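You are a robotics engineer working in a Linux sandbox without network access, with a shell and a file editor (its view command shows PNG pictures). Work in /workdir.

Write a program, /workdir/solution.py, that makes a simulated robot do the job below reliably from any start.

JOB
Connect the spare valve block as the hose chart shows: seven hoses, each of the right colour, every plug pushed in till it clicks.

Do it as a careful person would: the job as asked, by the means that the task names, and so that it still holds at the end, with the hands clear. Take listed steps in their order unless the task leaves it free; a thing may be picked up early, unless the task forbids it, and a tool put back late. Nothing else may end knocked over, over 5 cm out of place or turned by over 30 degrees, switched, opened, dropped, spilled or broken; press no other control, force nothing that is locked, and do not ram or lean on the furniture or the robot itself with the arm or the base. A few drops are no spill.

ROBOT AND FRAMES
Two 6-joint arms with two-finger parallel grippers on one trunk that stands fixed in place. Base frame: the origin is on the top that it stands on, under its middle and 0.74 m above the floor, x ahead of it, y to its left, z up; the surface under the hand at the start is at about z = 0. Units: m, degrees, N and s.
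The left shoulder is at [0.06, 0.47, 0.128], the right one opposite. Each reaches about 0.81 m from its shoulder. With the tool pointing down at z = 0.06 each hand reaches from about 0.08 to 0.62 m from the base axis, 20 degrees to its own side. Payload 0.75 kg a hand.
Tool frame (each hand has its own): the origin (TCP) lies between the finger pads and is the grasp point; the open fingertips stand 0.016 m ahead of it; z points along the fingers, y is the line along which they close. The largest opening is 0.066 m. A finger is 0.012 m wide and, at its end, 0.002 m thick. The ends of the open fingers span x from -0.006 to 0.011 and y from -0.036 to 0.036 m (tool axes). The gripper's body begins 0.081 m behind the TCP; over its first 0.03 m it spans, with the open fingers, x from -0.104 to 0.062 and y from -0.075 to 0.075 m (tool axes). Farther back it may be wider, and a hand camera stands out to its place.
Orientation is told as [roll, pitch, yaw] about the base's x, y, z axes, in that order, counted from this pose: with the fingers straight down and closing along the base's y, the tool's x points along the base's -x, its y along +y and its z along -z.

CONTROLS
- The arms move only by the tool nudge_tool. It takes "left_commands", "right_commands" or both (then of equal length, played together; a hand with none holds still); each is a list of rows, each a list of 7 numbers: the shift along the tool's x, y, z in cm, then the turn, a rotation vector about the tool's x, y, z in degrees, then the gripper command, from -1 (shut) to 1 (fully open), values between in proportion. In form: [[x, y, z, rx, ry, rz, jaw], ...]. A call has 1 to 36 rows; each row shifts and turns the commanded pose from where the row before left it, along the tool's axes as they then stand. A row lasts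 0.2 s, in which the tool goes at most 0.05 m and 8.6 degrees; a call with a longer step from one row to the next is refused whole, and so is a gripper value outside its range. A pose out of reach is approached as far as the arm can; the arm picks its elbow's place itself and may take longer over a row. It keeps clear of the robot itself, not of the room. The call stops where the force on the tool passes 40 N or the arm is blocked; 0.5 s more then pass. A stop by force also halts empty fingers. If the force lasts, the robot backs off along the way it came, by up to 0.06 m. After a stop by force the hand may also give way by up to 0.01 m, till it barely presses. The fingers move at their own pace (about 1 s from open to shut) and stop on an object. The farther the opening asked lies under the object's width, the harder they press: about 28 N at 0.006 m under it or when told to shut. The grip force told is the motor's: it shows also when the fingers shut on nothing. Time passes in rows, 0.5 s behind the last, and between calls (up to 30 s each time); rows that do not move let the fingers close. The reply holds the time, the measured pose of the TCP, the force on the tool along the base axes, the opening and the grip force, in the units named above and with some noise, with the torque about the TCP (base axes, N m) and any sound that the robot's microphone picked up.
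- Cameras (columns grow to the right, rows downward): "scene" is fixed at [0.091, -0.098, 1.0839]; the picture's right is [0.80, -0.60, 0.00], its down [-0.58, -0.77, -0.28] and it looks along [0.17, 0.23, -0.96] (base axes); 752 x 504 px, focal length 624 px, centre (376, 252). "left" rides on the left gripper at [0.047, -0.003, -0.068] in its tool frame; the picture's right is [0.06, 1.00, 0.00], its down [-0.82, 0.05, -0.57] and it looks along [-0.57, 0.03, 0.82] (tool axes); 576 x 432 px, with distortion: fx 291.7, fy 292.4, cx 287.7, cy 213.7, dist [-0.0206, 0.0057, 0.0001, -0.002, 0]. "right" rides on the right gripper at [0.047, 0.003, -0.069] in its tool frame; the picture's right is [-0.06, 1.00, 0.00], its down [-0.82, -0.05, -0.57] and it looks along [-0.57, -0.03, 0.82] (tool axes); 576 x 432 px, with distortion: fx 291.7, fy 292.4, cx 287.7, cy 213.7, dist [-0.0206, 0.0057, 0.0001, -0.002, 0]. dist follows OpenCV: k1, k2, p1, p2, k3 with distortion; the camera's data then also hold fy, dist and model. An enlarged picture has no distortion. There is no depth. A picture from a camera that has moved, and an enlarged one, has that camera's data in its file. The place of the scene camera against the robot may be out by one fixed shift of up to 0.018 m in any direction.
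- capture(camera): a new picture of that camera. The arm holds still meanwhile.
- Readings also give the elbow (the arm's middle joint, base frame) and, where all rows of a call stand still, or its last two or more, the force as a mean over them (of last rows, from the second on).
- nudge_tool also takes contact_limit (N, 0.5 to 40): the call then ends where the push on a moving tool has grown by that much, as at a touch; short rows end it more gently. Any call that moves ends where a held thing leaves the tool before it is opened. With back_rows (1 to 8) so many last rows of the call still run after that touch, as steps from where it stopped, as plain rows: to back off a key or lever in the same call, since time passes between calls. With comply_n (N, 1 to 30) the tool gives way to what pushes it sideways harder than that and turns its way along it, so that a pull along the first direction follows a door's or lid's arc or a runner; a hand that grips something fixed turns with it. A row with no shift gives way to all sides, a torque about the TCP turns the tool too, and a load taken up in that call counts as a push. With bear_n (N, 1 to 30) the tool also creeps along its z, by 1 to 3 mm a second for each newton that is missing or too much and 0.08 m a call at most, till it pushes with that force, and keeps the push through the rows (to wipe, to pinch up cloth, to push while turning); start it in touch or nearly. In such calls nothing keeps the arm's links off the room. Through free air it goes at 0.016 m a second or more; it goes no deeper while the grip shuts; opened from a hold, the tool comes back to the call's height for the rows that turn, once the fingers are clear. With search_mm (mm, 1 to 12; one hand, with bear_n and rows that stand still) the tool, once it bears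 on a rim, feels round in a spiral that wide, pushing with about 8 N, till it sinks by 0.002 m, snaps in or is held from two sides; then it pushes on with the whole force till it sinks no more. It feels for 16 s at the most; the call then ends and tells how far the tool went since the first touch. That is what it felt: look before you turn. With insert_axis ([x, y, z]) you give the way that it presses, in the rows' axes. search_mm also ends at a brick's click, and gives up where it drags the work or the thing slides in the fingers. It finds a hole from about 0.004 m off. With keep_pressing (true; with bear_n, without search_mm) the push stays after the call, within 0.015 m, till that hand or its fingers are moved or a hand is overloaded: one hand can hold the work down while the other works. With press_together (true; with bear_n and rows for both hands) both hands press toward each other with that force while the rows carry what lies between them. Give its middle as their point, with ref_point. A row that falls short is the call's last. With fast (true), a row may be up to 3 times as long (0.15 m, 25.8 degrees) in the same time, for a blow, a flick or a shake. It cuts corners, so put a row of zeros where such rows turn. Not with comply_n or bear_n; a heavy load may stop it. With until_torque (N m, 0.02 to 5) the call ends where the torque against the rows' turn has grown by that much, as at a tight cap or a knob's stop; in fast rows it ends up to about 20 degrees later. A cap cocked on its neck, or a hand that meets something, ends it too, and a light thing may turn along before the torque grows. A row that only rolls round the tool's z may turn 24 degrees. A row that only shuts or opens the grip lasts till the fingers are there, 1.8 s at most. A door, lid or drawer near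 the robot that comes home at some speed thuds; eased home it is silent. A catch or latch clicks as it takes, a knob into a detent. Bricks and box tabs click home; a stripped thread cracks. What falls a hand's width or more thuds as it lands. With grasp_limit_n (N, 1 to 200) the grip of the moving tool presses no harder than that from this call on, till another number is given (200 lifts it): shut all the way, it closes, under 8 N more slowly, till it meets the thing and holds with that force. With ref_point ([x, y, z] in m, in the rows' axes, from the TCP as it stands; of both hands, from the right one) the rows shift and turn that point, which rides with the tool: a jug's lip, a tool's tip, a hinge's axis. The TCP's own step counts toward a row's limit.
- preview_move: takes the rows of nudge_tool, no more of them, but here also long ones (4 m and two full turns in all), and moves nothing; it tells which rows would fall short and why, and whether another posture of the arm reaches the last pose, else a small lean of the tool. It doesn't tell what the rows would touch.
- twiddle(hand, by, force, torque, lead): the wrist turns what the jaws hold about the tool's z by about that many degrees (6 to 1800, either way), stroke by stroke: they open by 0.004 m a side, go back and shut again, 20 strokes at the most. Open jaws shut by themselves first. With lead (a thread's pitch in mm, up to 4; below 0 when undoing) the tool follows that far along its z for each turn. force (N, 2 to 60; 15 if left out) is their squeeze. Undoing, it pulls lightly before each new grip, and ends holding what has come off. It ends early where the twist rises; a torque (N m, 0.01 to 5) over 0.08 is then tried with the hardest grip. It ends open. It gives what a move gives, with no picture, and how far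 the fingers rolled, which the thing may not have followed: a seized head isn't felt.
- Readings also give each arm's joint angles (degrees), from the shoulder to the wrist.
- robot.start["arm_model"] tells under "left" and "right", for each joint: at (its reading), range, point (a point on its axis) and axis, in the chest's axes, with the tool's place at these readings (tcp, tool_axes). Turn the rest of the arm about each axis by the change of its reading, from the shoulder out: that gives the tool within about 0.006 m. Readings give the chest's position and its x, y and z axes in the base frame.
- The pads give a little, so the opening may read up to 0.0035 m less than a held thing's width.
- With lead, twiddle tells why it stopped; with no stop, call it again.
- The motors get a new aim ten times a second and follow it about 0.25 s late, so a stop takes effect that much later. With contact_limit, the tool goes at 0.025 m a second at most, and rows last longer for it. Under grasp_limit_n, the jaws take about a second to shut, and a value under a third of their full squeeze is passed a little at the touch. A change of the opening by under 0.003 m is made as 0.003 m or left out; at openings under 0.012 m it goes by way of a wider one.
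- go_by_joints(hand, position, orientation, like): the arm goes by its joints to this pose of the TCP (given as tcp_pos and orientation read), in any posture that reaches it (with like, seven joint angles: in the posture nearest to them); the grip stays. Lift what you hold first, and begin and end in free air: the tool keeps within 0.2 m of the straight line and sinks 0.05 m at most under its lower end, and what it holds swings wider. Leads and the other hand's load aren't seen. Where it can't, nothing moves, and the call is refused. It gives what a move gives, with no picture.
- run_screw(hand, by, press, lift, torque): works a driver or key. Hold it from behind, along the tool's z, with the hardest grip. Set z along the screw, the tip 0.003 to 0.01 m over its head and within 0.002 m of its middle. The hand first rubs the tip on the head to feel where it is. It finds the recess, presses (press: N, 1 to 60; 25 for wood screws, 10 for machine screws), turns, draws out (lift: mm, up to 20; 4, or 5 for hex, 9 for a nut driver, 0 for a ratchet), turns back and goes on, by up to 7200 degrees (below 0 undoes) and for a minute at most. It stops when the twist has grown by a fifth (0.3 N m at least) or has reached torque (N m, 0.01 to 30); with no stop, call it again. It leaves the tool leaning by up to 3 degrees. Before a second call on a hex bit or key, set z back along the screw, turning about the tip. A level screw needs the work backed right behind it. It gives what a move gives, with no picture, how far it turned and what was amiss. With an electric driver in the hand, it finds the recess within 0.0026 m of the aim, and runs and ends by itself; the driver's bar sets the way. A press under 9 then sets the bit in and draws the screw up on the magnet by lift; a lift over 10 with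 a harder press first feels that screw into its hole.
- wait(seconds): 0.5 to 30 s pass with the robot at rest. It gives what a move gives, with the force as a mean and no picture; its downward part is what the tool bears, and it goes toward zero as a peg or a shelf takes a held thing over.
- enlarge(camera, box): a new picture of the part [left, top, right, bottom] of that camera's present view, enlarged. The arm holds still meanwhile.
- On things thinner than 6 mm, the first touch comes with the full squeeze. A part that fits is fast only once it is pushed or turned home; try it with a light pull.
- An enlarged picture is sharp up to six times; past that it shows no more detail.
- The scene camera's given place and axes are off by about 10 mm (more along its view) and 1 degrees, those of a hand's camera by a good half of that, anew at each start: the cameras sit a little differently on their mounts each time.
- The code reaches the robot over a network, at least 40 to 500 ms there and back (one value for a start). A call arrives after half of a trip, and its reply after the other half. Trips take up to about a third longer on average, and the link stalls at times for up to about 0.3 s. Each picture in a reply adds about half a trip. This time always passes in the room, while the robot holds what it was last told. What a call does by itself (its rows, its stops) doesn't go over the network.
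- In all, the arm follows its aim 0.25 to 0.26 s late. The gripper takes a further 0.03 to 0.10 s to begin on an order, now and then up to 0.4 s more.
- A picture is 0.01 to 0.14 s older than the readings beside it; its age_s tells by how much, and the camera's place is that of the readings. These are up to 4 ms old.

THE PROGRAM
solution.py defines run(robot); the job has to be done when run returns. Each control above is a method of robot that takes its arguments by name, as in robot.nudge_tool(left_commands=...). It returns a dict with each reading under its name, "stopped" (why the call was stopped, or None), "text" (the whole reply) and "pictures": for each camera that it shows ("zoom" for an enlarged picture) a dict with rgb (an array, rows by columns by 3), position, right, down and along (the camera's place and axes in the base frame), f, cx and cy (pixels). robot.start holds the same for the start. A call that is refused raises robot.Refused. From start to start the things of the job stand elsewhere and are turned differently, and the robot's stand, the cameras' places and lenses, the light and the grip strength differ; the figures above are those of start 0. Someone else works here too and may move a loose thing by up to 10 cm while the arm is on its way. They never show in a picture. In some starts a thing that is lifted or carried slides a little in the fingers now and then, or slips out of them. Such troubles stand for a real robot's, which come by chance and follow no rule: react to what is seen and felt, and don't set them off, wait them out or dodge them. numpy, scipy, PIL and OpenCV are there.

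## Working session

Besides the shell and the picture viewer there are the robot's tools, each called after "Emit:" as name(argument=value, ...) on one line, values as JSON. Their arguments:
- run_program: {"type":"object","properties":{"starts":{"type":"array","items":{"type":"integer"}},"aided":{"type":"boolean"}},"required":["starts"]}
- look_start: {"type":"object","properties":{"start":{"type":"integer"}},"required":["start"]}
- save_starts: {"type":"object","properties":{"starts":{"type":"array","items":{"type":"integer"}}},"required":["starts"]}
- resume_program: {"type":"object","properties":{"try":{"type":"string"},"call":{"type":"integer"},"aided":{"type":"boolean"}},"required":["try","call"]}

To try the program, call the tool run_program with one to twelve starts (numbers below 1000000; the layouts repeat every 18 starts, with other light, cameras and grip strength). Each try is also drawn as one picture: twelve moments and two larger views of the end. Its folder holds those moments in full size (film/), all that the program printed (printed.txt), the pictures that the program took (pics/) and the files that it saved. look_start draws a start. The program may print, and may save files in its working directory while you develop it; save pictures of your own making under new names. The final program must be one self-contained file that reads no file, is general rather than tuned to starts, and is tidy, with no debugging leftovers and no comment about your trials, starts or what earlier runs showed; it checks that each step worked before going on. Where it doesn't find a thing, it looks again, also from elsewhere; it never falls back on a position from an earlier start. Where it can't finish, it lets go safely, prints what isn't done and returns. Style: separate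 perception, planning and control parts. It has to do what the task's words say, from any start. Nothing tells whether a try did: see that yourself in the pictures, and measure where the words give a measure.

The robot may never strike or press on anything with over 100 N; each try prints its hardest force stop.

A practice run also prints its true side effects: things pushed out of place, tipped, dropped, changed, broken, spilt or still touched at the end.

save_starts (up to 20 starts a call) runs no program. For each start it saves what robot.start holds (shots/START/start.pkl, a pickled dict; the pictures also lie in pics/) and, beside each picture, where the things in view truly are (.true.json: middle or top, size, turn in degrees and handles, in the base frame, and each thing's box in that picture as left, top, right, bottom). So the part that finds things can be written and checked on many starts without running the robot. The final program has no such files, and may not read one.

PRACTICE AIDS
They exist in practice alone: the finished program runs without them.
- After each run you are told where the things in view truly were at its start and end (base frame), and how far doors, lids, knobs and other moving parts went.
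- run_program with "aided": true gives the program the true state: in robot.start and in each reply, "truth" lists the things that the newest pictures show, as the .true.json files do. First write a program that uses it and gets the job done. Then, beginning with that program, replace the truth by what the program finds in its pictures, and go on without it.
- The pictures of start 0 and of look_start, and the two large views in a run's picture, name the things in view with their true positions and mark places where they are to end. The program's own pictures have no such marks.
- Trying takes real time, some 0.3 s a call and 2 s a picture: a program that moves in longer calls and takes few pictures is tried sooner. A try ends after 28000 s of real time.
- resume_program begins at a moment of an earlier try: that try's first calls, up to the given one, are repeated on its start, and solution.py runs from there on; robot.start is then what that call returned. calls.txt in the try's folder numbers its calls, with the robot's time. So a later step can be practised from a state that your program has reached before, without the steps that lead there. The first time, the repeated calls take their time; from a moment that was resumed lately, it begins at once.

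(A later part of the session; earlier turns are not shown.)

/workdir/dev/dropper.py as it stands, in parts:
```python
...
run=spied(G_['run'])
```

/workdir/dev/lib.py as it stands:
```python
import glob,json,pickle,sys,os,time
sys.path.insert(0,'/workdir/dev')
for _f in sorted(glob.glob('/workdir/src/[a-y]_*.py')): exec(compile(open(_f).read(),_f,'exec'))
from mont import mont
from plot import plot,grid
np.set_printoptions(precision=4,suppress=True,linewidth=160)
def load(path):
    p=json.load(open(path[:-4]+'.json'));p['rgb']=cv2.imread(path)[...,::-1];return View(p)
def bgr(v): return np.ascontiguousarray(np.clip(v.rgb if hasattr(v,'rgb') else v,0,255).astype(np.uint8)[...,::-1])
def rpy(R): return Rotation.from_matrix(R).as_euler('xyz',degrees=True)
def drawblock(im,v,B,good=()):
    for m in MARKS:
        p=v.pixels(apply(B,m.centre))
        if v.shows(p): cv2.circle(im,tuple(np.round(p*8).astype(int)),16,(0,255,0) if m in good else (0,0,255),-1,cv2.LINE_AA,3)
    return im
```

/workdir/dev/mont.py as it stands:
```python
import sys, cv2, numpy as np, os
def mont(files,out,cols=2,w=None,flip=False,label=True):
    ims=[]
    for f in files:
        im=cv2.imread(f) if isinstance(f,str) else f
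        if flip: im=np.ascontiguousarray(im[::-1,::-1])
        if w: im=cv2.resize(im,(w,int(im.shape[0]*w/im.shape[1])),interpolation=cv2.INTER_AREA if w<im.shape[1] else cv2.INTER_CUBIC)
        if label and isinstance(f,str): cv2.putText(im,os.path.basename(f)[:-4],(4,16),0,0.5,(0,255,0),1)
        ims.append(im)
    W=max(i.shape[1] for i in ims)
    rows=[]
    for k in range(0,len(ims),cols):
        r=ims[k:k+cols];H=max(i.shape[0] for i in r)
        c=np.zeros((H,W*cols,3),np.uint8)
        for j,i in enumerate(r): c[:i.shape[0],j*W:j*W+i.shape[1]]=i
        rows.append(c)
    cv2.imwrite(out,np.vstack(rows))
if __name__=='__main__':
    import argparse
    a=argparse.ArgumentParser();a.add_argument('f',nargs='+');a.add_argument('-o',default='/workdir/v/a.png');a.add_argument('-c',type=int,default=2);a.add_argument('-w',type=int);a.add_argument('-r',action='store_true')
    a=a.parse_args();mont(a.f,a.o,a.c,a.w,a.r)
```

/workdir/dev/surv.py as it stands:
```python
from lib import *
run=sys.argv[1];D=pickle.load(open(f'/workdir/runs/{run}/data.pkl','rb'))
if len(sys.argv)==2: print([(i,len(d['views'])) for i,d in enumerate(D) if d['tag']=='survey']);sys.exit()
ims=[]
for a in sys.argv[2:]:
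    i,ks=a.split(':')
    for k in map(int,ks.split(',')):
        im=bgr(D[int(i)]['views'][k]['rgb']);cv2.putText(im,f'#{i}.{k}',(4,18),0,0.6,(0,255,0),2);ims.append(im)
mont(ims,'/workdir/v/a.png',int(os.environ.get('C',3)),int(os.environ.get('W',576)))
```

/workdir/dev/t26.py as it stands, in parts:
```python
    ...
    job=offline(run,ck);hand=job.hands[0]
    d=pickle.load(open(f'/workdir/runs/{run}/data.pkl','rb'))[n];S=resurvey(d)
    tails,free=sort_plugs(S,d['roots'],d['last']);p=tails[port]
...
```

Emit:
run_program(starts=[65,66,67,68,69,70,71,72,73,74,77,78])

```text
start 65: the program ran to its end; ended at 1569 s after 996 calls; force stops 15, the hardest at 40 N; side effects: none; picture: runs/051_start65/film.png
truly, at the start (base frame, m): blue air hose middle [0.433, 0.348, 0.004]; hose plug middle [0.292, 0.359, 0.007], turned -94.0 degrees; hose plug middle [0.574, 0.337, 0.007], turned -94.0 degrees; blue air hose middle [0.463, 0.26, 0.004]; hose plug middle [0.322, 0.246, 0.007], turned -84.0 degrees; hose plug middle [0.603, 0.273, 0.007], turned -84.0 degrees; blue air hose middle [0.421, 0.219, 0.004]; hose plug middle [0.281, 0.205, 0.007], turned -84.0 degrees; hose plug middle [0.561, 0.233, 0.007], turned -84.0 degrees; blue air hose middle [0.338, 0.157, 0.004]; hose plug middle [0.478, 0.168, 0.007], turned -86.0 degrees; black air hose middle [0.309, -0.173, 0.004]; hose plug middle [0.171, -0.145, 0.007], turned -102.0 degrees; hose plug middle [0.447, -0.203, 0.007], turned -102.0 degrees; black air hose middle [0.479, -0.236, 0.004]; hose plug middle [0.339, -0.218, 0.007], turned -97.0 degrees
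truly, at the end (base frame, m): blue air hose middle [0.356, 0.042, 0.065]; blue air hose middle [0.355, 0.064, 0.071]; hose plug middle [0.454, 0.087, 0.101], turned -89.0 degrees; blue air hose middle [0.356, -0.009, 0.07]; hose plug middle [0.399, 0.019, 0.034], turned 89.0 degrees; blue air hose middle [0.356, 0.014, 0.07]; hose plug middle [0.399, -0.015, 0.034], turned 89.0 degrees; black air hose middle [0.355, -0.084, 0.071]; hose plug middle [0.399, -0.049, 0.034], turned 91.0 degrees; hose plug middle [0.454, -0.117, 0.1], turned -90.0 degrees; black air hose middle [0.355, -0.055, 0.074]; hose plug middle [0.399, -0.083, 0.034], turned 90.0 degrees; red air hose middle [0.356, -0.087, 0.069]; hose plug middle [0.399, -0.117, 0.034], turned 90.0 degrees; cable grommet middle [0.239, -0.46, 0.027], turned -90.0 degrees; cable grommet middle [0.239, -0.36, 0.027], turned -90.0 degrees
   (test drop) 7 [ 261. -246.  187.] gap 0.0
port 7: dropped
   (test drop) B [206.  -4.  99.] gap 0.0
port B: dropped
   (test drop) A [220.  91. 114.] gap 0.0
port A: dropped
Done: 1-C blue, 2-A blue, 3-D blue, 4-B blue, 5-G black, 6-E black, 7-F red.

start 66: the program ran to its end; ended at 1439 s after 1041 calls; force stops 13, the hardest at 40 N; side effects: none; picture: runs/051_start66/film.png
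truly, at the start (base frame, m): blue air hose middle [0.32, 0.312, 0.004]; hose plug middle [0.447, 0.374, 0.007], turned -64.0 degrees; blue air hose middle [0.471, 0.266, 0.004]; hose plug middle [0.33, 0.265, 0.007], turned -90.0 degrees; hose plug middle [0.612, 0.267, 0.007], turned -90.0 degrees; blue air hose middle [0.426, 0.213, 0.004]; hose plug middle [0.285, 0.213, 0.007], turned -90.0 degrees; hose plug middle [0.567, 0.213, 0.007], turned -90.0 degrees; blue air hose middle [0.366, 0.182, 0.004]; hose plug middle [0.227, 0.206, 0.007], turned -100.0 degrees; hose plug middle [0.505, 0.158, 0.007], turned -100.0 degrees; black air hose middle [0.351, -0.178, 0.006]; hose plug middle [0.226, -0.114, 0.007], turned -119.0 degrees; hose plug middle [0.477, -0.243, 0.007], turned -115.0 degrees; black air hose middle [0.396, -0.182, 0.004]; hose plug middle [0.259, -0.213, 0.007], turned -74.0 degrees
truly, at the end (base frame, m): blue air hose middle [0.356, 0.042, 0.066]; hose plug middle [0.399, 0.087, 0.034], turned 90.0 degrees; hose plug middle [0.454, 0.019, 0.1], turned -89.0 degrees; blue air hose middle [0.354, 0.065, 0.072]; hose plug middle [0.398, 0.053, 0.034], turned 89.0 degrees; hose plug middle [0.454, 0.087, 0.101], turned -88.0 degrees; blue air hose middle [0.355, -0.008, 0.073]; hose plug middle [0.399, 0.019, 0.034], turned 89.0 degrees; hose plug middle [0.454, -0.015, 0.1], turned -89.0 degrees; blue air hose middle [0.355, 0.017, 0.07]; hose plug middle [0.399, -0.014, 0.034], turned 89.0 degrees; hose plug middle [0.454, 0.053, 0.1], turned -89.0 degrees; black air hose middle [0.355, -0.087, 0.071]; hose plug middle [0.399, -0.049, 0.034], turned 90.0 degrees; hose plug middle [0.454, -0.117, 0.1], turned 90.0 degrees; black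 air hose middle [0.356, -0.052, 0.069]
   (test drop) 2 [324. 265. 267.] gap 0.0
port 2: dropped
lifting the hand: the left arm cannot reach [0.324 0.265 0.307]
   (test drop) 5 [ 265. -146.  275.] gap 0.0
port 5: dropped
   (test drop) 7 [ 275. -255.  268.] gap 0.0
port 7: dropped
   (test drop) E [ 230. -118.  117.] gap 0.0
port E: dropped
   (test drop) D [201.  54.  88.] gap 0.0
port D: dropped
   (test drop) B [234.  11. 128.] gap 0.0
port B: dropped
Done: 1-C blue, 2-A blue, 3-D blue, 4-B blue, 5-G black, 6-E black, 7-F red.

start 67: the program ran to its end; ended at 1325 s after 1042 calls; force stops 9, the hardest at 40 N; side effects: none; picture: runs/051_start67/film.png
truly, at the start (base frame, m): blue air hose middle [0.344, 0.263, 0.004]; hose plug middle [0.203, 0.256, 0.007], turned -87.0 degrees; hose plug middle [0.484, 0.27, 0.007], turned -87.0 degrees; blue air hose middle [0.505, 0.253, 0.004]; hose plug middle [0.366, 0.23, 0.007], turned -81.0 degrees; hose plug middle [0.645, 0.275, 0.007], turned -81.0 degrees; blue air hose middle [0.431, 0.227, 0.004]; hose plug middle [0.291, 0.21, 0.007], turned -83.0 degrees; hose plug middle [0.571, 0.244, 0.007], turned -83.0 degrees; blue air hose middle [0.352, 0.179, 0.004]; hose plug middle [0.211, 0.18, 0.007], turned -90.0 degrees; hose plug middle [0.493, 0.179, 0.007], turned -90.0 degrees; black air hose middle [0.333, -0.152, 0.004]; hose plug middle [0.199, -0.11, 0.007], turned -107.0 degrees; hose plug middle [0.468, -0.194, 0.007], turned -107.0 degrees; black air hose middle [0.349, -0.234, 0.004]
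truly, at the end (base frame, m): blue air hose middle [0.356, 0.042, 0.067]; hose plug middle [0.399, 0.087, 0.034], turned 90.0 degrees; hose plug middle [0.454, 0.019, 0.1], turned -90.0 degrees; blue air hose middle [0.354, 0.066, 0.072]; hose plug middle [0.399, 0.053, 0.034], turned 89.0 degrees; hose plug middle [0.454, 0.087, 0.1], turned -89.0 degrees; blue air hose middle [0.355, -0.008, 0.073]; hose plug middle [0.399, 0.019, 0.034], turned 89.0 degrees; hose plug middle [0.454, -0.015, 0.1], turned -89.0 degrees; blue air hose middle [0.355, 0.018, 0.071]; hose plug middle [0.399, -0.015, 0.034], turned 89.0 degrees; hose plug middle [0.454, 0.053, 0.1], turned -90.0 degrees; black air hose middle [0.355, -0.084, 0.07]; hose plug middle [0.399, -0.049, 0.034], turned 91.0 degrees; hose plug middle [0.454, -0.117, 0.1], turned -90.0 degrees; black air hose middle [0.354, -0.053, 0.072]
   (test drop) 3 [336. 204. 242.] gap 0.0
port 3: dropped
lifting the hand: the left arm cannot reach [0.336 0.204 0.297]
   (test drop) 2 [235. 250. 156.] gap 0.0
port 2: dropped
   (test drop) 1 [223. 252. 188.] gap 0.0
port 1: dropped
   (test drop) 5 [ 221. -122.   98.] gap 0.0
port 5: dropped
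   (test drop) E [ 238. -113.  127.] gap 0.0
port E: dropped
   (test drop) G [246. -70. 131.] gap 0.0
port G: dropped
Done: 1-C blue, 2-A blue, 3-D blue, 4-B blue, 5-G black, 6-E black, 7-F red.

start 68: the program ran to its end; ended at 1505 s after 948 calls; force stops 12, the hardest at 40 N; side effects: none; picture: runs/051_start68/film.png
truly, at the start (base frame, m): blue air hose middle [0.524, 0.232, 0.004]; hose plug middle [0.383, 0.228, 0.007], turned -88.0 degrees; hose plug middle [0.665, 0.236, 0.007], turned -88.0 degrees; blue air hose middle [0.394, 0.266, 0.004]; hose plug middle [0.253, 0.266, 0.007], turned -90.0 degrees; hose plug middle [0.535, 0.265, 0.007], turned -90.0 degrees; blue air hose middle [0.356, 0.207, 0.004]; hose plug middle [0.497, 0.203, 0.007], turned -92.0 degrees; blue air hose middle [0.316, 0.142, 0.004]; hose plug middle [0.457, 0.149, 0.007], turned -87.0 degrees; black air hose middle [0.382, -0.176, 0.004]; hose plug middle [0.242, -0.167, 0.007], turned -94.0 degrees; hose plug middle [0.523, -0.186, 0.007], turned -94.0 degrees; black air hose middle [0.391, -0.245, 0.004]; hose plug middle [0.25, -0.246, 0.007], turned -90.0 degrees; hose plug middle [0.532, -0.245, 0.007], turned -90.0 degrees
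truly, at the end (base frame, m): blue air hose middle [0.356, 0.043, 0.067]; hose plug middle [0.399, 0.087, 0.034], turned 90.0 degrees; hose plug middle [0.454, 0.019, 0.1], turned -90.0 degrees; blue air hose middle [0.354, 0.065, 0.072]; hose plug middle [0.399, 0.053, 0.034], turned 89.0 degrees; hose plug middle [0.454, 0.087, 0.1], turned -90.0 degrees; blue air hose middle [0.355, -0.009, 0.071]; hose plug middle [0.399, 0.019, 0.034], turned 90.0 degrees; hose plug middle [0.453, -0.015, 0.1], turned -90.0 degrees; blue air hose middle [0.355, 0.017, 0.07]; hose plug middle [0.399, -0.015, 0.034], turned 89.0 degrees; hose plug middle [0.454, 0.053, 0.1], turned -89.0 degrees; black air hose middle [0.355, -0.084, 0.072]; hose plug middle [0.399, -0.049, 0.034], turned 91.0 degrees; hose plug middle [0.454, -0.117, 0.1], turned -90.0 degrees; black air hose middle [0.355, -0.054, 0.075]
   (test drop) 1 [399. 234. 157.] gap 0.0
port 1: dropped
   (test drop) F [ 230. -158.  120.] gap 0.0
port F: dropped
   (test drop) C [224. 130. 123.] gap 0.0
port C: dropped
Done: 1-C blue, 2-A blue, 3-D blue, 4-B blue, 5-G black, 6-E black, 7-F red.

start 69: the program ran to its end; ended at 1426 s after 1079 calls; force stops 18, the hardest at 40 N; side effects: none; picture: runs/051_start69/film.png
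truly, at the start (base frame, m): blue air hose middle [0.524, 0.337, 0.004]; hose plug middle [0.395, 0.28, 0.007], turned -66.0 degrees; hose plug middle [0.652, 0.395, 0.007], turned -66.0 degrees; blue air hose middle [0.429, 0.263, 0.004]; hose plug middle [0.288, 0.267, 0.007], turned -92.0 degrees; hose plug middle [0.57, 0.258, 0.007], turned -92.0 degrees; blue air hose middle [0.347, 0.18, 0.004]; hose plug middle [0.206, 0.167, 0.007], turned -85.0 degrees; hose plug middle [0.487, 0.192, 0.007], turned -85.0 degrees; blue air hose middle [0.406, 0.142, 0.004]; hose plug middle [0.265, 0.144, 0.007], turned -91.0 degrees; hose plug middle [0.547, 0.139, 0.007], turned -91.0 degrees; black air hose middle [0.388, -0.183, 0.004]; hose plug middle [0.247, -0.176, 0.007], turned -93.0 degrees; hose plug middle [0.529, -0.191, 0.007], turned -93.0 degrees; black air hose middle [0.388, -0.29, 0.016]
truly, at the end (base frame, m): blue air hose middle [0.356, 0.043, 0.067]; hose plug middle [0.399, 0.087, 0.034], turned 90.0 degrees; hose plug middle [0.454, 0.019, 0.1], turned -90.0 degrees; blue air hose middle [0.355, 0.065, 0.072]; hose plug middle [0.399, 0.053, 0.034], turned 89.0 degrees; hose plug middle [0.454, 0.087, 0.1], turned -90.0 degrees; blue air hose middle [0.355, -0.009, 0.071]; hose plug middle [0.399, 0.019, 0.034], turned 89.0 degrees; hose plug middle [0.454, -0.015, 0.1], turned -90.0 degrees; blue air hose middle [0.355, 0.017, 0.07]; hose plug middle [0.398, -0.014, 0.034], turned 89.0 degrees; hose plug middle [0.454, 0.053, 0.1], turned -90.0 degrees; black air hose middle [0.355, -0.083, 0.072]; hose plug middle [0.399, -0.049, 0.034], turned 91.0 degrees; hose plug middle [0.454, -0.117, 0.1], turned -90.0 degrees; black air hose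 middle [0.355, -0.055, 0.075]
   (test drop) 4 [310. 148. 242.] gap 0.0
port 4: dropped
lifting the hand: the left arm cannot reach [0.301 0.156 0.298]
   (test drop) 6 [ 287. -238.  216.] gap 0.0
port 6: dropped
   (test drop) 7 [ 350. -215.  269.] gap 0.0
port 7: dropped
lifting the hand: the right arm cannot reach [ 0.339 -0.223  0.338]
   (test drop) F [ 214. -148.  113.] gap 0.0
port F: dropped
   (test drop) G [176. -61.  79.] gap 0.0
port G: dropped
   (test drop) D [241.  54. 124.] gap 0.0
port D: dropped
   (test drop) B [201.   9.  90.] gap 0.0
port B: dropped
   (test drop) A [247.  92. 133.] gap 0.0
port A: dropped
Done: 1-C blue, 2-A blue, 3-D blue, 4-B blue, 5-G black, 6-E black, 7-F red.

start 70: the program ran to its end; ended at 1363 s after 968 calls; force stops 14, the hardest at 40 N; side effects: none; picture: runs/051_start70/film.png
truly, at the start (base frame, m): blue air hose middle [0.288, 0.302, 0.004]; hose plug middle [0.148, 0.318, 0.007], turned -96.0 degrees; hose plug middle [0.428, 0.286, 0.007], turned -97.0 degrees; blue air hose middle [0.335, 0.182, 0.008]; hose plug middle [0.195, 0.196, 0.007], turned -97.0 degrees; hose plug middle [0.476, 0.174, 0.008], turned -91.0 degrees; blue air hose middle [0.416, 0.182, 0.006]; hose plug middle [0.291, 0.118, 0.008], turned -63.0 degrees; hose plug middle [0.542, 0.246, 0.007], turned -63.0 degrees; blue air hose middle [0.39, 0.151, 0.004]; hose plug middle [0.25, 0.133, 0.007], turned -83.0 degrees; hose plug middle [0.529, 0.171, 0.007], turned -82.0 degrees; black air hose middle [0.376, -0.182, 0.004]; hose plug middle [0.236, -0.172, 0.007], turned -95.0 degrees; hose plug middle [0.517, -0.194, 0.007], turned -95.0 degrees; black air hose middle [0.407, -0.234, 0.004]
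truly, at the end (base frame, m): blue air hose middle [0.355, 0.075, 0.071]; hose plug middle [0.399, 0.087, 0.034], turned 90.0 degrees; hose plug middle [0.454, 0.087, 0.1], turned -90.0 degrees; blue air hose middle [0.355, 0.027, 0.071]; hose plug middle [0.399, 0.053, 0.034], turned 90.0 degrees; hose plug middle [0.454, 0.019, 0.1], turned -91.0 degrees; blue air hose middle [0.355, -0.01, 0.07]; hose plug middle [0.399, 0.019, 0.034], turned 89.0 degrees; hose plug middle [0.454, -0.015, 0.1], turned -90.0 degrees; blue air hose middle [0.356, 0.016, 0.068]; hose plug middle [0.399, -0.014, 0.034], turned 88.0 degrees; hose plug middle [0.454, 0.053, 0.1], turned -89.0 degrees; black air hose middle [0.355, -0.083, 0.071]; hose plug middle [0.399, -0.049, 0.034], turned 91.0 degrees; hose plug middle [0.454, -0.116, 0.1], turned -92.0 degrees; black air hose middle [0.355, -0.055, 0.073]
   (test drop) C [201. 138.  99.] gap 0.0
port C: dropped
port C: no plug was found that the hand can take
port C: no plug was found that the hand can take
port C: no plug was found that the hand can take
port C: no plug was found that the hand can take
Done: 1-C blue, 2-A blue, 3-D blue, 4-B blue, 5-G black, 6-E black, 7-F red.

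start 71: the program ran to its end; ended at 2311 s after 1710 calls; force stops 9, the hardest at 40 N; side effects: none; picture: runs/051_start71/film.png
truly, at the start (base frame, m): blue air hose middle [0.499, 0.307, 0.004]; hose plug middle [0.358, 0.299, 0.007], turned -86.0 degrees; hose plug middle [0.64, 0.316, 0.007], turned -87.0 degrees; blue air hose middle [0.408, 0.267, 0.004]; hose plug middle [0.267, 0.264, 0.007], turned -89.0 degrees; hose plug middle [0.549, 0.271, 0.007], turned -89.0 degrees; blue air hose middle [0.478, 0.216, 0.004]; hose plug middle [0.34, 0.187, 0.007], turned -78.0 degrees; hose plug middle [0.616, 0.244, 0.007], turned -78.0 degrees; blue air hose middle [0.396, 0.132, 0.004]; hose plug middle [0.256, 0.115, 0.007], turned -83.0 degrees; hose plug middle [0.536, 0.149, 0.007], turned -83.0 degrees; black air hose middle [0.349, -0.197, 0.004]; hose plug middle [0.209, -0.209, 0.007], turned -85.0 degrees; hose plug middle [0.49, -0.185, 0.007], turned -85.0 degrees; black air hose middle [0.488, -0.241, 0.004]
truly, at the end (base frame, m): blue air hose middle [0.359, 0.046, 0.058]; hose plug middle [0.399, 0.087, 0.034], turned 89.0 degrees; hose plug middle [0.454, 0.019, 0.1], turned -89.0 degrees; blue air hose middle [0.358, 0.061, 0.068]; hose plug middle [0.399, 0.053, 0.034], turned 89.0 degrees; hose plug middle [0.454, 0.087, 0.1], turned -91.0 degrees; blue air hose middle [0.354, -0.01, 0.067]; hose plug middle [0.399, 0.019, 0.034], turned 89.0 degrees; hose plug middle [0.453, -0.015, 0.1], turned -89.0 degrees; blue air hose middle [0.291, 0.051, 0.016]; hose plug middle [0.398, -0.015, 0.034], turned 91.0 degrees; hose plug middle [0.222, 0.17, 0.008], turned 23.0 degrees; black air hose middle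 [0.355, -0.084, 0.07]; hose plug middle [0.399, -0.049, 0.034], turned 91.0 degrees; hose plug middle [0.454, -0.117, 0.1], turned 85.0 degrees; black air hose middle [0.354, -0.055, 0.071]
   (test drop) 2 [303. 267. 273.] gap 0.0
port 2: dropped
lifting the hand: the left arm cannot reach [0.304 0.267 0.344]
   (test drop) 6 [ 362. -231.  128.] gap 0.0
port 6: dropped
   (test drop) 7 [ 268. -260.  270.] gap 0.0
port 7: dropped
   (test drop) E [ 229. -108.  127.] gap 0.0
port E: dropped
   (test drop) F [ 215. -156.  114.] gap 0.0
port F: dropped
   (test drop) D [179.  57.  78.] gap 0.0
port D: dropped
   (test drop) C [204. 134. 104.] gap 0.0
port C: dropped
port C: no plug was found that the hand can take
port B: the fingers closed to an unexpected 12.5 mm
port B: the fingers closed to an unexpected 12.5 mm
port B: the fingers closed to an unexpected 12.5 mm
port B: the fingers closed to an unexpected 12.5 mm
port B: the fingers closed to an unexpected 12.5 mm
   (test drop) A [219.  98. 122.] gap 0.0
port A: dropped
port A: stopped in row 4 (left hand): the held thing left the tool; the commanded pose is now the measured one
port B: the fingers closed to an unexpected 12.5 mm
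port B: the fingers closed to an unexpected 12.5 mm
port B: the fingers closed to an unexpected 12.5 mm
port B: the fingers closed to an unexpected 12.5 mm
port B: the fingers closed to an unexpected 12.5 mm
port B: the fingers closed to an unexpected 12.5 mm
port B: the fingers closed to an unexpected 12.5 mm
port B: the fingers closed to an unexpected 12.5 mm
port B: the fingers closed to an unexpected 12.5 mm
port B: the fingers closed to an unexpected 12.5 mm
port B: the fingers closed to an unexpected 12.5 mm
port B: the fingers closed to an unexpected 12.5 mm
port B: the fingers closed to an unexpected 12.5 mm
port B: the fingers closed to an unexpected 12.5 mm
port B: the fingers closed to an unexpected 12.5 mm
Not done: no plug is home in port B.

start 72: the program ran to its end; ended at 1639 s after 1110 calls; force stops 13, the hardest at 40 N; side effects: none; picture: runs/051_start72/film.png
truly, at the start (base frame, m): blue air hose middle [0.329, 0.375, 0.004]; hose plug middle [0.192, 0.409, 0.007], turned -104.0 degrees; hose plug middle [0.466, 0.341, 0.007], turned -104.0 degrees; blue air hose middle [0.306, 0.305, 0.004]; hose plug middle [0.167, 0.329, 0.007], turned -100.0 degrees; hose plug middle [0.445, 0.282, 0.007], turned -100.0 degrees; blue air hose middle [0.351, 0.256, 0.004]; hose plug middle [0.21, 0.269, 0.007], turned -95.0 degrees; hose plug middle [0.491, 0.244, 0.007], turned -95.0 degrees; blue air hose middle [0.341, 0.187, 0.004]; hose plug middle [0.201, 0.173, 0.007], turned -84.0 degrees; hose plug middle [0.482, 0.201, 0.007], turned -84.0 degrees; black air hose middle [0.479, -0.163, 0.004]; hose plug middle [0.341, -0.134, 0.007], turned -103.0 degrees; hose plug middle [0.618, -0.182, 0.007], turned -95.0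 degrees; black air hose middle [0.431, -0.104, 0.004]
truly, at the end (base frame, m): blue air hose middle [0.357, 0.095, 0.072]; hose plug middle [0.399, 0.137, 0.034], turned 89.0 degrees; hose plug middle [0.454, 0.069, 0.1], turned -90.0 degrees; blue air hose middle [0.354, 0.114, 0.072]; hose plug middle [0.398, 0.104, 0.034], turned 88.0 degrees; hose plug middle [0.453, 0.137, 0.1], turned -89.0 degrees; blue air hose middle [0.355, 0.041, 0.072]; hose plug middle [0.399, 0.069, 0.034], turned 89.0 degrees; hose plug middle [0.454, 0.035, 0.1], turned -90.0 degrees; blue air hose middle [0.356, 0.068, 0.069]; hose plug middle [0.399, 0.035, 0.034], turned 89.0 degrees; hose plug middle [0.454, 0.103, 0.1], turned -89.0 degrees; black air hose middle [0.356, -0.002, 0.069]; hose plug middle [0.399, -0.033, 0.034], turned 90.0 degrees; hose plug middle [0.453, 0.002, 0.1], turned -92.0 degrees; black air hose middle [0.356, -0.031, 0.071]
   (test drop) 3 [250. 264. 242.] gap 0.0
port 3: dropped
   (test drop) F [ 236. -106.  112.] gap 0.0
port F: dropped
   (test drop) D [184.  92.  74.] gap 0.0
port D: dropped
   (test drop) C [235. 167. 123.] gap 0.0
port C: dropped
port C: no plug was found that the hand can take
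port C: no plug was found that the hand can take
port C: no plug was found that the hand can take
port C: no plug was found that the hand can take
   (test drop) A [223. 125. 123.] gap 0.0
port A: dropped
Done: 1-C blue, 2-A blue, 3-D blue, 4-B blue, 5-G black, 6-E black, 7-F red.

start 73: the program ran to its end; ended at 1305 s after 1010 calls; force stops 13, the hardest at 40 N; side effects: none; picture: runs/051_start73/film.png
truly, at the start (base frame, m): blue air hose middle [0.358, 0.296, 0.008]; hose plug middle [0.248, 0.383, 0.007], turned -127.0 degrees; hose plug middle [0.46, 0.199, 0.007], turned -140.0 degrees; blue air hose middle [0.438, 0.303, 0.004]; hose plug middle [0.297, 0.306, 0.007], turned -90.0 degrees; hose plug middle [0.579, 0.297, 0.007], turned -93.0 degrees; blue air hose middle [0.37, 0.237, 0.004]; hose plug middle [0.23, 0.255, 0.007], turned -97.0 degrees; hose plug middle [0.51, 0.219, 0.007], turned -97.0 degrees; blue air hose middle [0.373, 0.151, 0.004]; hose plug middle [0.232, 0.146, 0.007], turned -88.0 degrees; hose plug middle [0.514, 0.156, 0.007], turned -88.0 degrees; black air hose middle [0.378, -0.197, 0.004]; hose plug middle [0.24, -0.219, 0.007], turned -77.0 degrees; hose plug middle [0.519, -0.195, 0.007], turned -94.0 degrees; black air hose middle [0.292, -0.179, 0.006]
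truly, at the end (base frame, m): blue air hose middle [0.354, 0.065, 0.071]; hose plug middle [0.398, 0.053, 0.034], turned 86.0 degrees; hose plug middle [0.454, 0.087, 0.1], turned -90.0 degrees; blue air hose middle [0.356, 0.042, 0.066]; hose plug middle [0.399, 0.087, 0.034], turned 90.0 degrees; hose plug middle [0.454, 0.019, 0.1], turned -90.0 degrees; blue air hose middle [0.355, -0.009, 0.073]; hose plug middle [0.399, 0.019, 0.034], turned 89.0 degrees; hose plug middle [0.454, -0.015, 0.1], turned -89.0 degrees; blue air hose middle [0.355, 0.018, 0.071]; hose plug middle [0.399, -0.015, 0.034], turned 89.0 degrees; hose plug middle [0.454, 0.053, 0.1], turned -86.0 degrees; black air hose middle [0.355, -0.054, 0.071]; hose plug middle [0.399, -0.083, 0.034], turned 90.0 degrees; hose plug middle [0.453, -0.049, 0.1], turned -92.0 degrees; black air hose middle [0.356, -0.083, 0.071]
   (test drop) 1 [344. 311. 269.] gap 0.0
port 1: dropped
lifting the hand: the left arm cannot reach [0.344 0.313 0.309]
   (test drop) 6 [ 259. -221.  128.] gap 0.0
port 6: dropped
   (test drop) 7 [ 308. -263.  272.] gap 0.0
port 7: dropped
lifting the hand: the right arm cannot reach [ 0.309 -0.264  0.327]
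   (test drop) F [ 206. -152.   99.] gap 0.0
port F: dropped
   (test drop) C [208. 132.  97.] gap 0.0
port C: dropped
   (test drop) A [230.  79. 121.] gap 0.0
port A: dropped
Done: 1-C blue, 2-A blue, 3-D blue, 4-B blue, 5-G black, 6-E black, 7-F red.

start 74: the program ran to its end; ended at 1657 s after 1072 calls; force stops 8, the hardest at 40 N; side effects: none; picture: runs/051_start74/film.png
truly, at the start (base frame, m): blue air hose middle [0.363, 0.319, 0.004]; hose plug middle [0.223, 0.303, 0.007], turned -84.0 degrees; hose plug middle [0.504, 0.335, 0.007], turned -84.0 degrees; blue air hose middle [0.328, 0.25, 0.004]; hose plug middle [0.188, 0.233, 0.007], turned -83.0 degrees; hose plug middle [0.468, 0.266, 0.007], turned -83.0 degrees; blue air hose middle [0.324, 0.203, 0.004]; hose plug middle [0.184, 0.191, 0.007], turned -85.0 degrees; hose plug middle [0.464, 0.217, 0.007], turned -83.0 degrees; blue air hose middle [0.401, 0.191, 0.004]; hose plug middle [0.263, 0.159, 0.007], turned -77.0 degrees; hose plug middle [0.538, 0.223, 0.007], turned -76.0 degrees; black air hose middle [0.401, -0.188, 0.004]; hose plug middle [0.26, -0.19, 0.007], turned -89.0 degrees; hose plug middle [0.542, -0.188, 0.007], turned -89.0 degrees; black air hose middle [0.369, -0.232, 0.007]
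truly, at the end (base frame, m): blue air hose middle [0.356, 0.042, 0.066]; hose plug middle [0.398, 0.087, 0.034], turned 90.0 degrees; hose plug middle [0.454, 0.019, 0.1], turned -89.0 degrees; blue air hose middle [0.355, 0.065, 0.07]; hose plug middle [0.399, 0.053, 0.034], turned 88.0 degrees; hose plug middle [0.454, 0.087, 0.1], turned -91.0 degrees; blue air hose middle [0.355, -0.01, 0.07]; hose plug middle [0.399, 0.019, 0.034], turned 89.0 degrees; hose plug middle [0.454, -0.015, 0.1], turned -89.0 degrees; blue air hose middle [0.356, 0.016, 0.07]; hose plug middle [0.399, -0.015, 0.034], turned 89.0 degrees; hose plug middle [0.454, 0.053, 0.1], turned -90.0 degrees; black air hose middle [0.355, -0.057, 0.075]; hose plug middle [0.399, -0.083, 0.034], turned 91.0 degrees; hose plug middle [0.454, -0.049, 0.1], turned -91.0 degrees; black air hose middle [0.354, -0.084, 0.071]
   (test drop) 6 [ 305. -187.  243.] gap 0.0
port 6: dropped
lifting the hand: the right arm cannot reach [ 0.305 -0.187  0.314]
   (test drop) 7 [ 235. -194.  216.] gap 0.0
port 7: dropped
   (test drop) E [ 239. -104.  127.] gap 0.0
port E: dropped
   (test drop) F [ 189. -142.   80.] gap 0.0
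port F: dropped
   (test drop) G [232. -61. 121.] gap 0.0
port G: dropped
   (test drop) D [242.  55. 127.] gap 0.0
port D: dropped
   (test drop) C [239. 130. 129.] gap 0.0
port C: dropped
   (test drop) B [217.  14. 109.] gap 0.0
port B: dropped
Done: 1-C blue, 2-A blue, 3-D blue, 4-B blue, 5-G black, 6-E black, 7-F red.

start 77: the program ran to its end; ended at 1484 s after 1120 calls; force stops 8, the hardest at 40 N; side effects: none; picture: runs/051_start77/film.png
truly, at the start (base frame, m): blue air hose middle [0.281, 0.275, 0.004]; hose plug middle [0.147, 0.23, 0.007], turned -71.0 degrees; hose plug middle [0.414, 0.32, 0.007], turned -72.0 degrees; blue air hose middle [0.419, 0.23, 0.004]; hose plug middle [0.278, 0.23, 0.007], turned -90.0 degrees; hose plug middle [0.56, 0.228, 0.007], turned -91.0 degrees; blue air hose middle [0.283, 0.152, 0.007]; hose plug middle [0.165, 0.075, 0.007], turned -55.0 degrees; hose plug middle [0.407, 0.219, 0.007], turned -65.0 degrees; blue air hose middle [0.354, 0.174, 0.004]; hose plug middle [0.216, 0.201, 0.007], turned -105.0 degrees; hose plug middle [0.495, 0.165, 0.007], turned -89.0 degrees; black air hose middle [0.418, -0.23, 0.004]; hose plug middle [0.277, -0.218, 0.007], turned -94.0 degrees; hose plug middle [0.557, -0.25, 0.007], turned -99.0 degrees; black air hose middle [0.254, -0.243, 0.01]
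truly, at the end (base frame, m): blue air hose middle [0.304, 0.067, 0.071]; hose plug middle [0.404, 0.087, 0.1], turned -91.0 degrees; blue air hose middle [0.306, 0.016, 0.07]; blue air hose middle [0.305, -0.01, 0.071]; black air hose middle [0.305, -0.083, 0.072]; black air hose middle [0.304, -0.054, 0.074]; hose plug middle [0.349, -0.083, 0.034], turned 90.0 degrees; red air hose middle [0.305, -0.09, 0.066]; cable grommet middle [0.189, -0.46, 0.027], turned -90.0 degrees; rail thumb nut middle [0.236, -0.435, 0.027], turned -90.0 degrees; rail thumb nut middle [0.236, -0.385, 0.027], turned -90.0 degrees; cable grommet middle [0.189, -0.36, 0.027], turned -90.0 degrees; rail spacer middle [0.236, -0.485, 0.024], turned -90.0 degrees; terminal rail middle [0.291, -0.41, 0.031], turned -90.0 degrees; rail spacer middle [0.236, -0.335, 0.024], turned -90.0 degrees; housing end plate middle [0.356, -0.41, 0.034], turned -90.0 degrees
   (test drop) 3 [254. 186. 274.] gap 0.0
port 3: dropped
lifting the hand: the left arm cannot reach [0.254 0.185 0.314]
   (test drop) 2 [292. 228. 146.] gap 0.0
port 2: dropped
   (test drop) 1 [156. 242. 156.] gap 0.0
port 1: dropped
   (test drop) G [123. -80.  80.] gap 0.0
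port G: dropped
   (test drop) D [156.  67.  96.] gap 0.0
port D: dropped
port D: the hand has no room to take hold
port D: the hand has no room to take hold
port D: the fingers did not get down to their place
   (test drop) C [167. 143. 110.] gap 0.0
port C: dropped
port C: the fingers did not get down to their place
port A: stopped in row 5 (left hand): the held thing left the tool; the commanded pose is now the measured one
Done: 1-C blue, 2-A blue, 3-D blue, 4-B blue, 5-G black, 6-E black, 7-F red.

start 78: the program ran to its end; ended at 1659 s after 1088 calls; force stops 7, the hardest at 40 N; side effects: none; picture: runs/051_start78/film.png
truly, at the start (base frame, m): blue air hose middle [0.322, 0.28, 0.004]; hose plug middle [0.458, 0.318, 0.007], turned -74.0 degrees; blue air hose middle [0.295, 0.184, 0.004]; hose plug middle [0.436, 0.188, 0.007], turned -88.0 degrees; blue air hose middle [0.354, 0.169, 0.004]; hose plug middle [0.214, 0.157, 0.007], turned -82.0 degrees; hose plug middle [0.495, 0.172, 0.007], turned -90.0 degrees; blue air hose middle [0.31, 0.105, 0.004]; hose plug middle [0.17, 0.093, 0.007], turned -85.0 degrees; hose plug middle [0.451, 0.116, 0.007], turned -85.0 degrees; black air hose middle [0.379, -0.212, 0.007]; hose plug middle [0.243, -0.248, 0.007], turned -75.0 degrees; hose plug middle [0.516, -0.177, 0.008], turned -76.0 degrees; black air hose middle [0.432, -0.299, 0.004]; hose plug middle [0.301, -0.349, 0.007], turned -65.0 degrees; hose plug middle [0.569, -0.27, 0.007], turned -83.0 degrees
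truly, at the end (base frame, m): blue air hose middle [0.306, -0.007, 0.064]; hose plug middle [0.349, 0.037, 0.034], turned 90.0 degrees; hose plug middle [0.404, -0.031, 0.1], turned -90.0 degrees; blue air hose middle [0.306, 0.002, 0.068]; hose plug middle [0.348, -0.031, 0.034], turned 89.0 degrees; hose plug middle [0.404, 0.037, 0.1], turned -90.0 degrees; blue air hose middle [0.306, -0.034, 0.072]; hose plug middle [0.348, -0.065, 0.034], turned 89.0 degrees; hose plug middle [0.404, 0.004, 0.1], turned -90.0 degrees; blue air hose middle [0.307, -0.042, 0.066]; hose plug middle [0.349, 0.003, 0.034], turned 90.0 degrees; hose plug middle [0.404, -0.065, 0.1], turned -88.0 degrees; black air hose middle [0.305, -0.135, 0.07]; hose plug middle [0.349, -0.099, 0.034], turned 92.0 degrees; hose plug middle [0.404, -0.167, 0.1], turned -90.0 degrees; black air hose middle [0.306, -0.103, 0.07]
   (test drop) 4 [205.  84. 266.] gap 0.0
port 4: dropped
   (test drop) G [ 169. -124.  104.] gap 0.0
port G: dropped
   (test drop) D [176.  51. 105.] gap 0.0
port D: dropped
   (test drop) C [182. 100. 109.] gap 0.0
port C: dropped
   (test drop) B [177. -10. 101.] gap 0.0
port B: dropped
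   (test drop) A [200.  69. 124.] gap 0.0
port A: dropped
Done: 1-C blue, 2-A blue, 3-D blue, 4-B blue, 5-G black, 6-E black, 7-F red.
```

```bash
cd /workdir; for s in 70 78 72 71; do echo "--- $s"; grep -E "^==|tails|chose|!!" runs/051_start$s/detail.txt | cut -c1-160 | awk '/ G home/{f=1} f' | head -$([ $s = 71 ] && echo 26 || echo 44) | grep -v "^== . FAILED"; python dev/surv.py 051_start$s | cut -c1-500; done
```

```text
--- 70
== G home call 665 t 932.1
  tails {'1': (126, 153, 158), '2': (124, 115, 165), '3': (123, 69, 165), '4': (119, 21, 172)} missing [] free 0
  chose blue [123.5  69.4   7. ] 165 score 0.93
== D home call 724 t 1014.2
  tails {'1': (124, 151, 165), '2': (124, 115, 165), '4': (121, 21, 172)} missing [] free 1
  chose blue [123.8 150.5   7. ] 165 score 0.92
!!    (test drop) C [201. 138.  99.] gap 0.0
!! port C: dropped
  tails {'2': (111, 109, 180), '4': (123, 20, 172)} missing ['1'] free 0
  tails {'2': (105, 111, 180), '4': (123, 20, 172)} missing ['1'] free 0
!! port C: no plug was found that the hand can take
  tails {'2': (113, 110, 180), '4': (124, 20, 172)} missing ['1'] free 0
  tails {'2': (105, 111, 180), '4': (121, 20, 172)} missing ['1'] free 0
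!! port C: no plug was found that the hand can take
  tails {'2': (111, 108, 180), '4': (121, 22, 172)} missing ['1'] free 0
  tails {'2': (106, 111, 180), '4': (120, 21, 172)} missing ['1'] free 0
!! port C: no plug was found that the hand can take
  tails {'2': (111, 109, 180), '4': (120, 21, 172)} missing ['1'] free 0
  tails {'2': (106, 112, 180), '4': (120, 21, 172)} missing ['1'] free 0
!! port C: no plug was found that the hand can take
  tails {'2': (113, 110, 180), '4': (120, 22, 172)} missing ['1'] free 0
  chose blue [119.8  21.5   7. ] 172 score 0.91
== B home call 856 t 1207.0
  tails {'2': (116, 112, 180)} missing ['1'] free 0
  chose blue [116.3 112.3   7. ] 180 score 0.91
== A home call 911 t 1282.3
  tails {'1': (126, 114, 165)} missing [] free 2
  chose blue [126.  114.1   7. ] 165 score 0.93
== C home call 967 t 1359.4
!! Done: 1-C blue, 2-A blue, 3-D blue, 4-B blue, 5-G black, 6-E black, 7-F red.
[(1, 2), (14, 2), (25, 2), (36, 2), (37, 3), (48, 2), (60, 2), (71, 2), (72, 3), (83, 2), (94, 2), (105, 2), (118, 2), (129, 2), (136, 2), (137, 5), (138, 2), (139, 5), (140, 2), (141, 5), (142, 2), (143, 5), (144, 2), (155, 2), (166, 2)]
--- 78
== G home call 714 t 1084.4
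  tails {'1': (102, 131, 150), '2': (170, 141, 112), '3': (100, 87, 150), '4': (96, 14, 158)} missing [] free 0
  chose blue [99.6 86.9  7. ] 150 score 0.92
!!    (test drop) D [176.  51. 105.] gap 0.0
!! port D: dropped
  tails {'1': (103, 131, 150), '2': (157, 133, 120), '3': (93, 61, 172), '4': (98, 15, 150)} missing [] free 0
  chose blue [92.6 61.   7. ] 172 score 0.90
== D home call 836 t 1262.7
  tails {'1': (103, 130, 150), '2': (157, 132, 120), '4': (99, 12, 158)} missing [] free 0
  chose blue [103.2 129.9   7. ] 150 score 0.91
!!    (test drop) C [182. 100. 109.] gap 0.0
!! port C: dropped
  tails {'1': (83, 56, 180), '2': (147, 122, 128), '4': (97, 12, 158)} missing [] free 0
  chose blue [82.7 55.7  7. ] 180 score 0.93
== C home call 914 t 1382.8
  tails {'2': (140, 116, 128), '4': (98, 12, 158)} missing [] free 0
  chose blue [98.1 12.3  7. ] 158 score 0.89
!!    (test drop) B [177. -10. 101.] gap 0.0
!! port B: dropped
  tails {'2': (139, 115, 128), '4': (85, -38, 180)} missing [] free 0
  tails {'2': (139, 115, 128), '4': (84, -37, 180)} missing [] free 0
  chose blue [ 84.2 -37.2   7. ] 180 score 0.90
== B home call 1003 t 1519.8
  tails {'2': (139, 117, 128)} missing [] free 0
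  chose blue [138.6 116.6   7. ] 128 score 0.95
!!    (test drop) A [200.  69. 124.] gap 0.0
!! port A: dropped
  tails {'2': (86, 16, 172)} missing [] free 0
  tails {'2': (87, 16, 172)} missing [] free 0
  chose blue [87.4 16.   7. ] 172 score 0.91
== A home call 1087 t 1655.4
!! Done: 1-C blue, 2-A blue, 3-D blue, 4-B blue, 5-G black, 6-E black, 7-F red.
[(1, 2), (8, 2), (19, 2), (31, 2), (44, 2), (45, 3), (56, 2), (67, 2), (68, 3), (69, 6), (80, 2), (92, 2), (103, 2), (114, 2), (121, 2), (132, 2), (139, 2), (154, 2), (161, 2), (173, 2), (180, 2), (181, 5), (192, 2), (199, 2), (200, 5)]
--- 72
== G home call 746 t 1093.4
  tails {'1': (130, 176, 165), '2': (126, 134, 172), '3': (126, 92, 172), '4': (124, 48, 180)} missing [] free 0
  chose blue [125.8  91.5   7. ] 172 score 0.90
!!    (test drop) D [184.  92.  74.] gap 0.0
!! port D: dropped
  tails {'1': (129, 176, 165), '2': (126, 134, 172), '3': (124, 94, 172), '4': (124, 48, 180)} missing [] free 0
  chose blue [124.3  93.9   7. ] 172 score 0.91
== D home call 826 t 1215.0
  tails {'1': (129, 176, 165), '2': (124, 134, 172), '4': (122, 50, 172)} missing [] free 0
  chose blue [129.4 176.    7. ] 165 score 0.91
!!    (test drop) C [235. 167. 123.] gap 0.0
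!! port C: dropped
  tails {'2': (124, 133, 172), '4': (124, 48, 180)} missing ['1'] free 0
  tails {'2': (124, 133, 172), '4': (124, 48, 180)} missing ['1'] free 0
!! port C: no plug was found that the hand can take
  tails {'2': (120, 129, -173), '4': (126, 47, 180)} missing ['1'] free 0
  tails {'2': (120, 129, -173), '4': (123, 50, 172)} missing ['1'] free 0
!! port C: no plug was found that the hand can take
  tails {'2': (119, 129, -173), '4': (125, 47, 180)} missing ['1'] free 0
  tails {'2': (119, 129, -173), '4': (125, 47, 180)} missing ['1'] free 0
!! port C: no plug was found that the hand can take
  tails {'2': (120, 129, -173), '4': (126, 47, 180)} missing ['1'] free 0
  tails {'2': (120, 129, -173), '4': (124, 50, 172)} missing ['1'] free 0
!! port C: no plug was found that the hand can take
  tails {'2': (120, 128, -173), '4': (126, 46, 180)} missing ['1'] free 0
  chose blue [126.2  46.2   7. ] 180 score 0.87
== B home call 960 t 1419.7
  tails {'2': (120, 129, -173)} missing ['1'] free 0
  chose blue [120.3 129.1   7. ] -173 score 0.88
!!    (test drop) A [223. 125. 123.] gap 0.0
!! port A: dropped
  tails {'1': (128, 92, -158), '2': (127, 132, 172)} missing [] free 0
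  chose blue [127.4 131.9   7. ] 172 score 0.92
== A home call 1040 t 1539.0
  tails {'1': (130, 88, -165)} missing [] free 0
  chose blue [130.1  88.3   7. ] -165 score 0.84
== C home call 1109 t 1635.3
[(1, 2), (12, 2), (19, 2), (30, 2), (31, 3), (42, 2), (43, 3), (54, 2), (68, 2), (79, 2), (91, 2), (102, 2), (109, 2), (122, 2), (133, 2), (140, 2), (151, 2), (158, 2), (159, 5), (160, 2), (161, 5), (162, 2), (163, 5), (164, 2), (165, 5), (166, 2), (177, 2), (184, 2), (195, 2)]
--- 71
== G home call 779 t 963.0
  tails {'1': (124, 150, 158), '2': (122, 104, 165), '3': (119, 62, 165), '4': (115, 10, 172)} missing [] free 0
  chose blue [118.8  62.4   7. ] 165 score 0.93
!!    (test drop) D [179.  57.  78.] gap 0.0
!! port D: dropped
  tails {'1': (122, 150, 158), '2': (120, 104, 165), '3': (122, 58, 172), '4': (115, 9, 172)} missing [] free 0
  chose blue [122.4  58.4   7. ] 172 score 0.92
== D home call 870 t 1073.2
  tails {'1': (124, 151, 158), '2': (122, 105, 165), '4': (116, 9, 172)} missing [] free 1
  chose blue [123.7 150.7   7. ] 158 score 0.93
!!    (test drop) C [204. 134. 104.] gap 0.0
!! port C: dropped
  tails {'2': (108, 102, 180), '4': (115, 10, 172)} missing ['1'] free 0
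  tails {'2': (108, 102, 180), '4': (115, 10, 172)} missing ['1'] free 0
!! port C: no plug was found that the hand can take
  tails {'1': (121, 108, 158), '2': (107, 98, 180), '4': (117, 6, 180)} missing [] free 1
  chose blue [120.6 108.1   7. ] 158 score 0.69
== C home call 963 t 1190.5
  tails {'2': (122, 105, 165), '4': (113, 10, 172)} missing [] free 1
  chose blue [113.4   9.9   7. ] 172 score 0.89
!! port B: the fingers closed to an unexpected 12.5 mm
  tails {'2': (121, 104, 165), '4': (115, 10, 172)} missing [] free 1
[(1, 2), (14, 2), (25, 2), (32, 2), (44, 2), (45, 3), (56, 2), (67, 2), (74, 2), (85, 2), (92, 2), (103, 2), (110, 2), (121, 2), (128, 2), (139, 2), (151, 2), (158, 2), (170, 2), (177, 2), (178, 5), (179, 2), (190, 2), (197, 2), (198, 5), (205, 2), (206, 5), (213, 2), (214, 5), (215, 2), (222, 2), (223, 5), (230, 2), (237, 2), (244, 2), (256, 2), (257, 5), (264, 2), (265, 5), (272, 2), (273, 5), (274, 2), (281, 2), (282, 5), (289, 2)]
```

```bash
cd /workdir; cat > dev/surv2.py <<'EOF'
from lib import *
ims=[]
for a in sys.argv[1:]:
    run,*specs=a.split('/');D=pickle.load(open(f'/workdir/runs/{run}/data.pkl','rb'))
    for sp in specs:
        i,ks=sp.split(':')
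        for k in map(int,ks.split(',')):
            im=bgr(D[int(i)]['views'][k]['rgb'][:int(os.environ.get('H',260))]);cv2.putText(im,f'{run[-2:]} #{i}.{k}',(4,im.shape[0]-8),0,0.6,(0,255,0),2);ims.append(im)
    del D
mont(ims,'/workdir/v/a.png',int(os.environ.get('C',3)),int(os.environ.get('W',576)))
EOF
python dev/surv2.py 051_start70/137:0,1,3 051_start72/159:0,1,3 051_start71/177:0,1/179:1 051_start78/31:1/44:1/56:1/132:0,1/139:1
```

```text
(no output)
```

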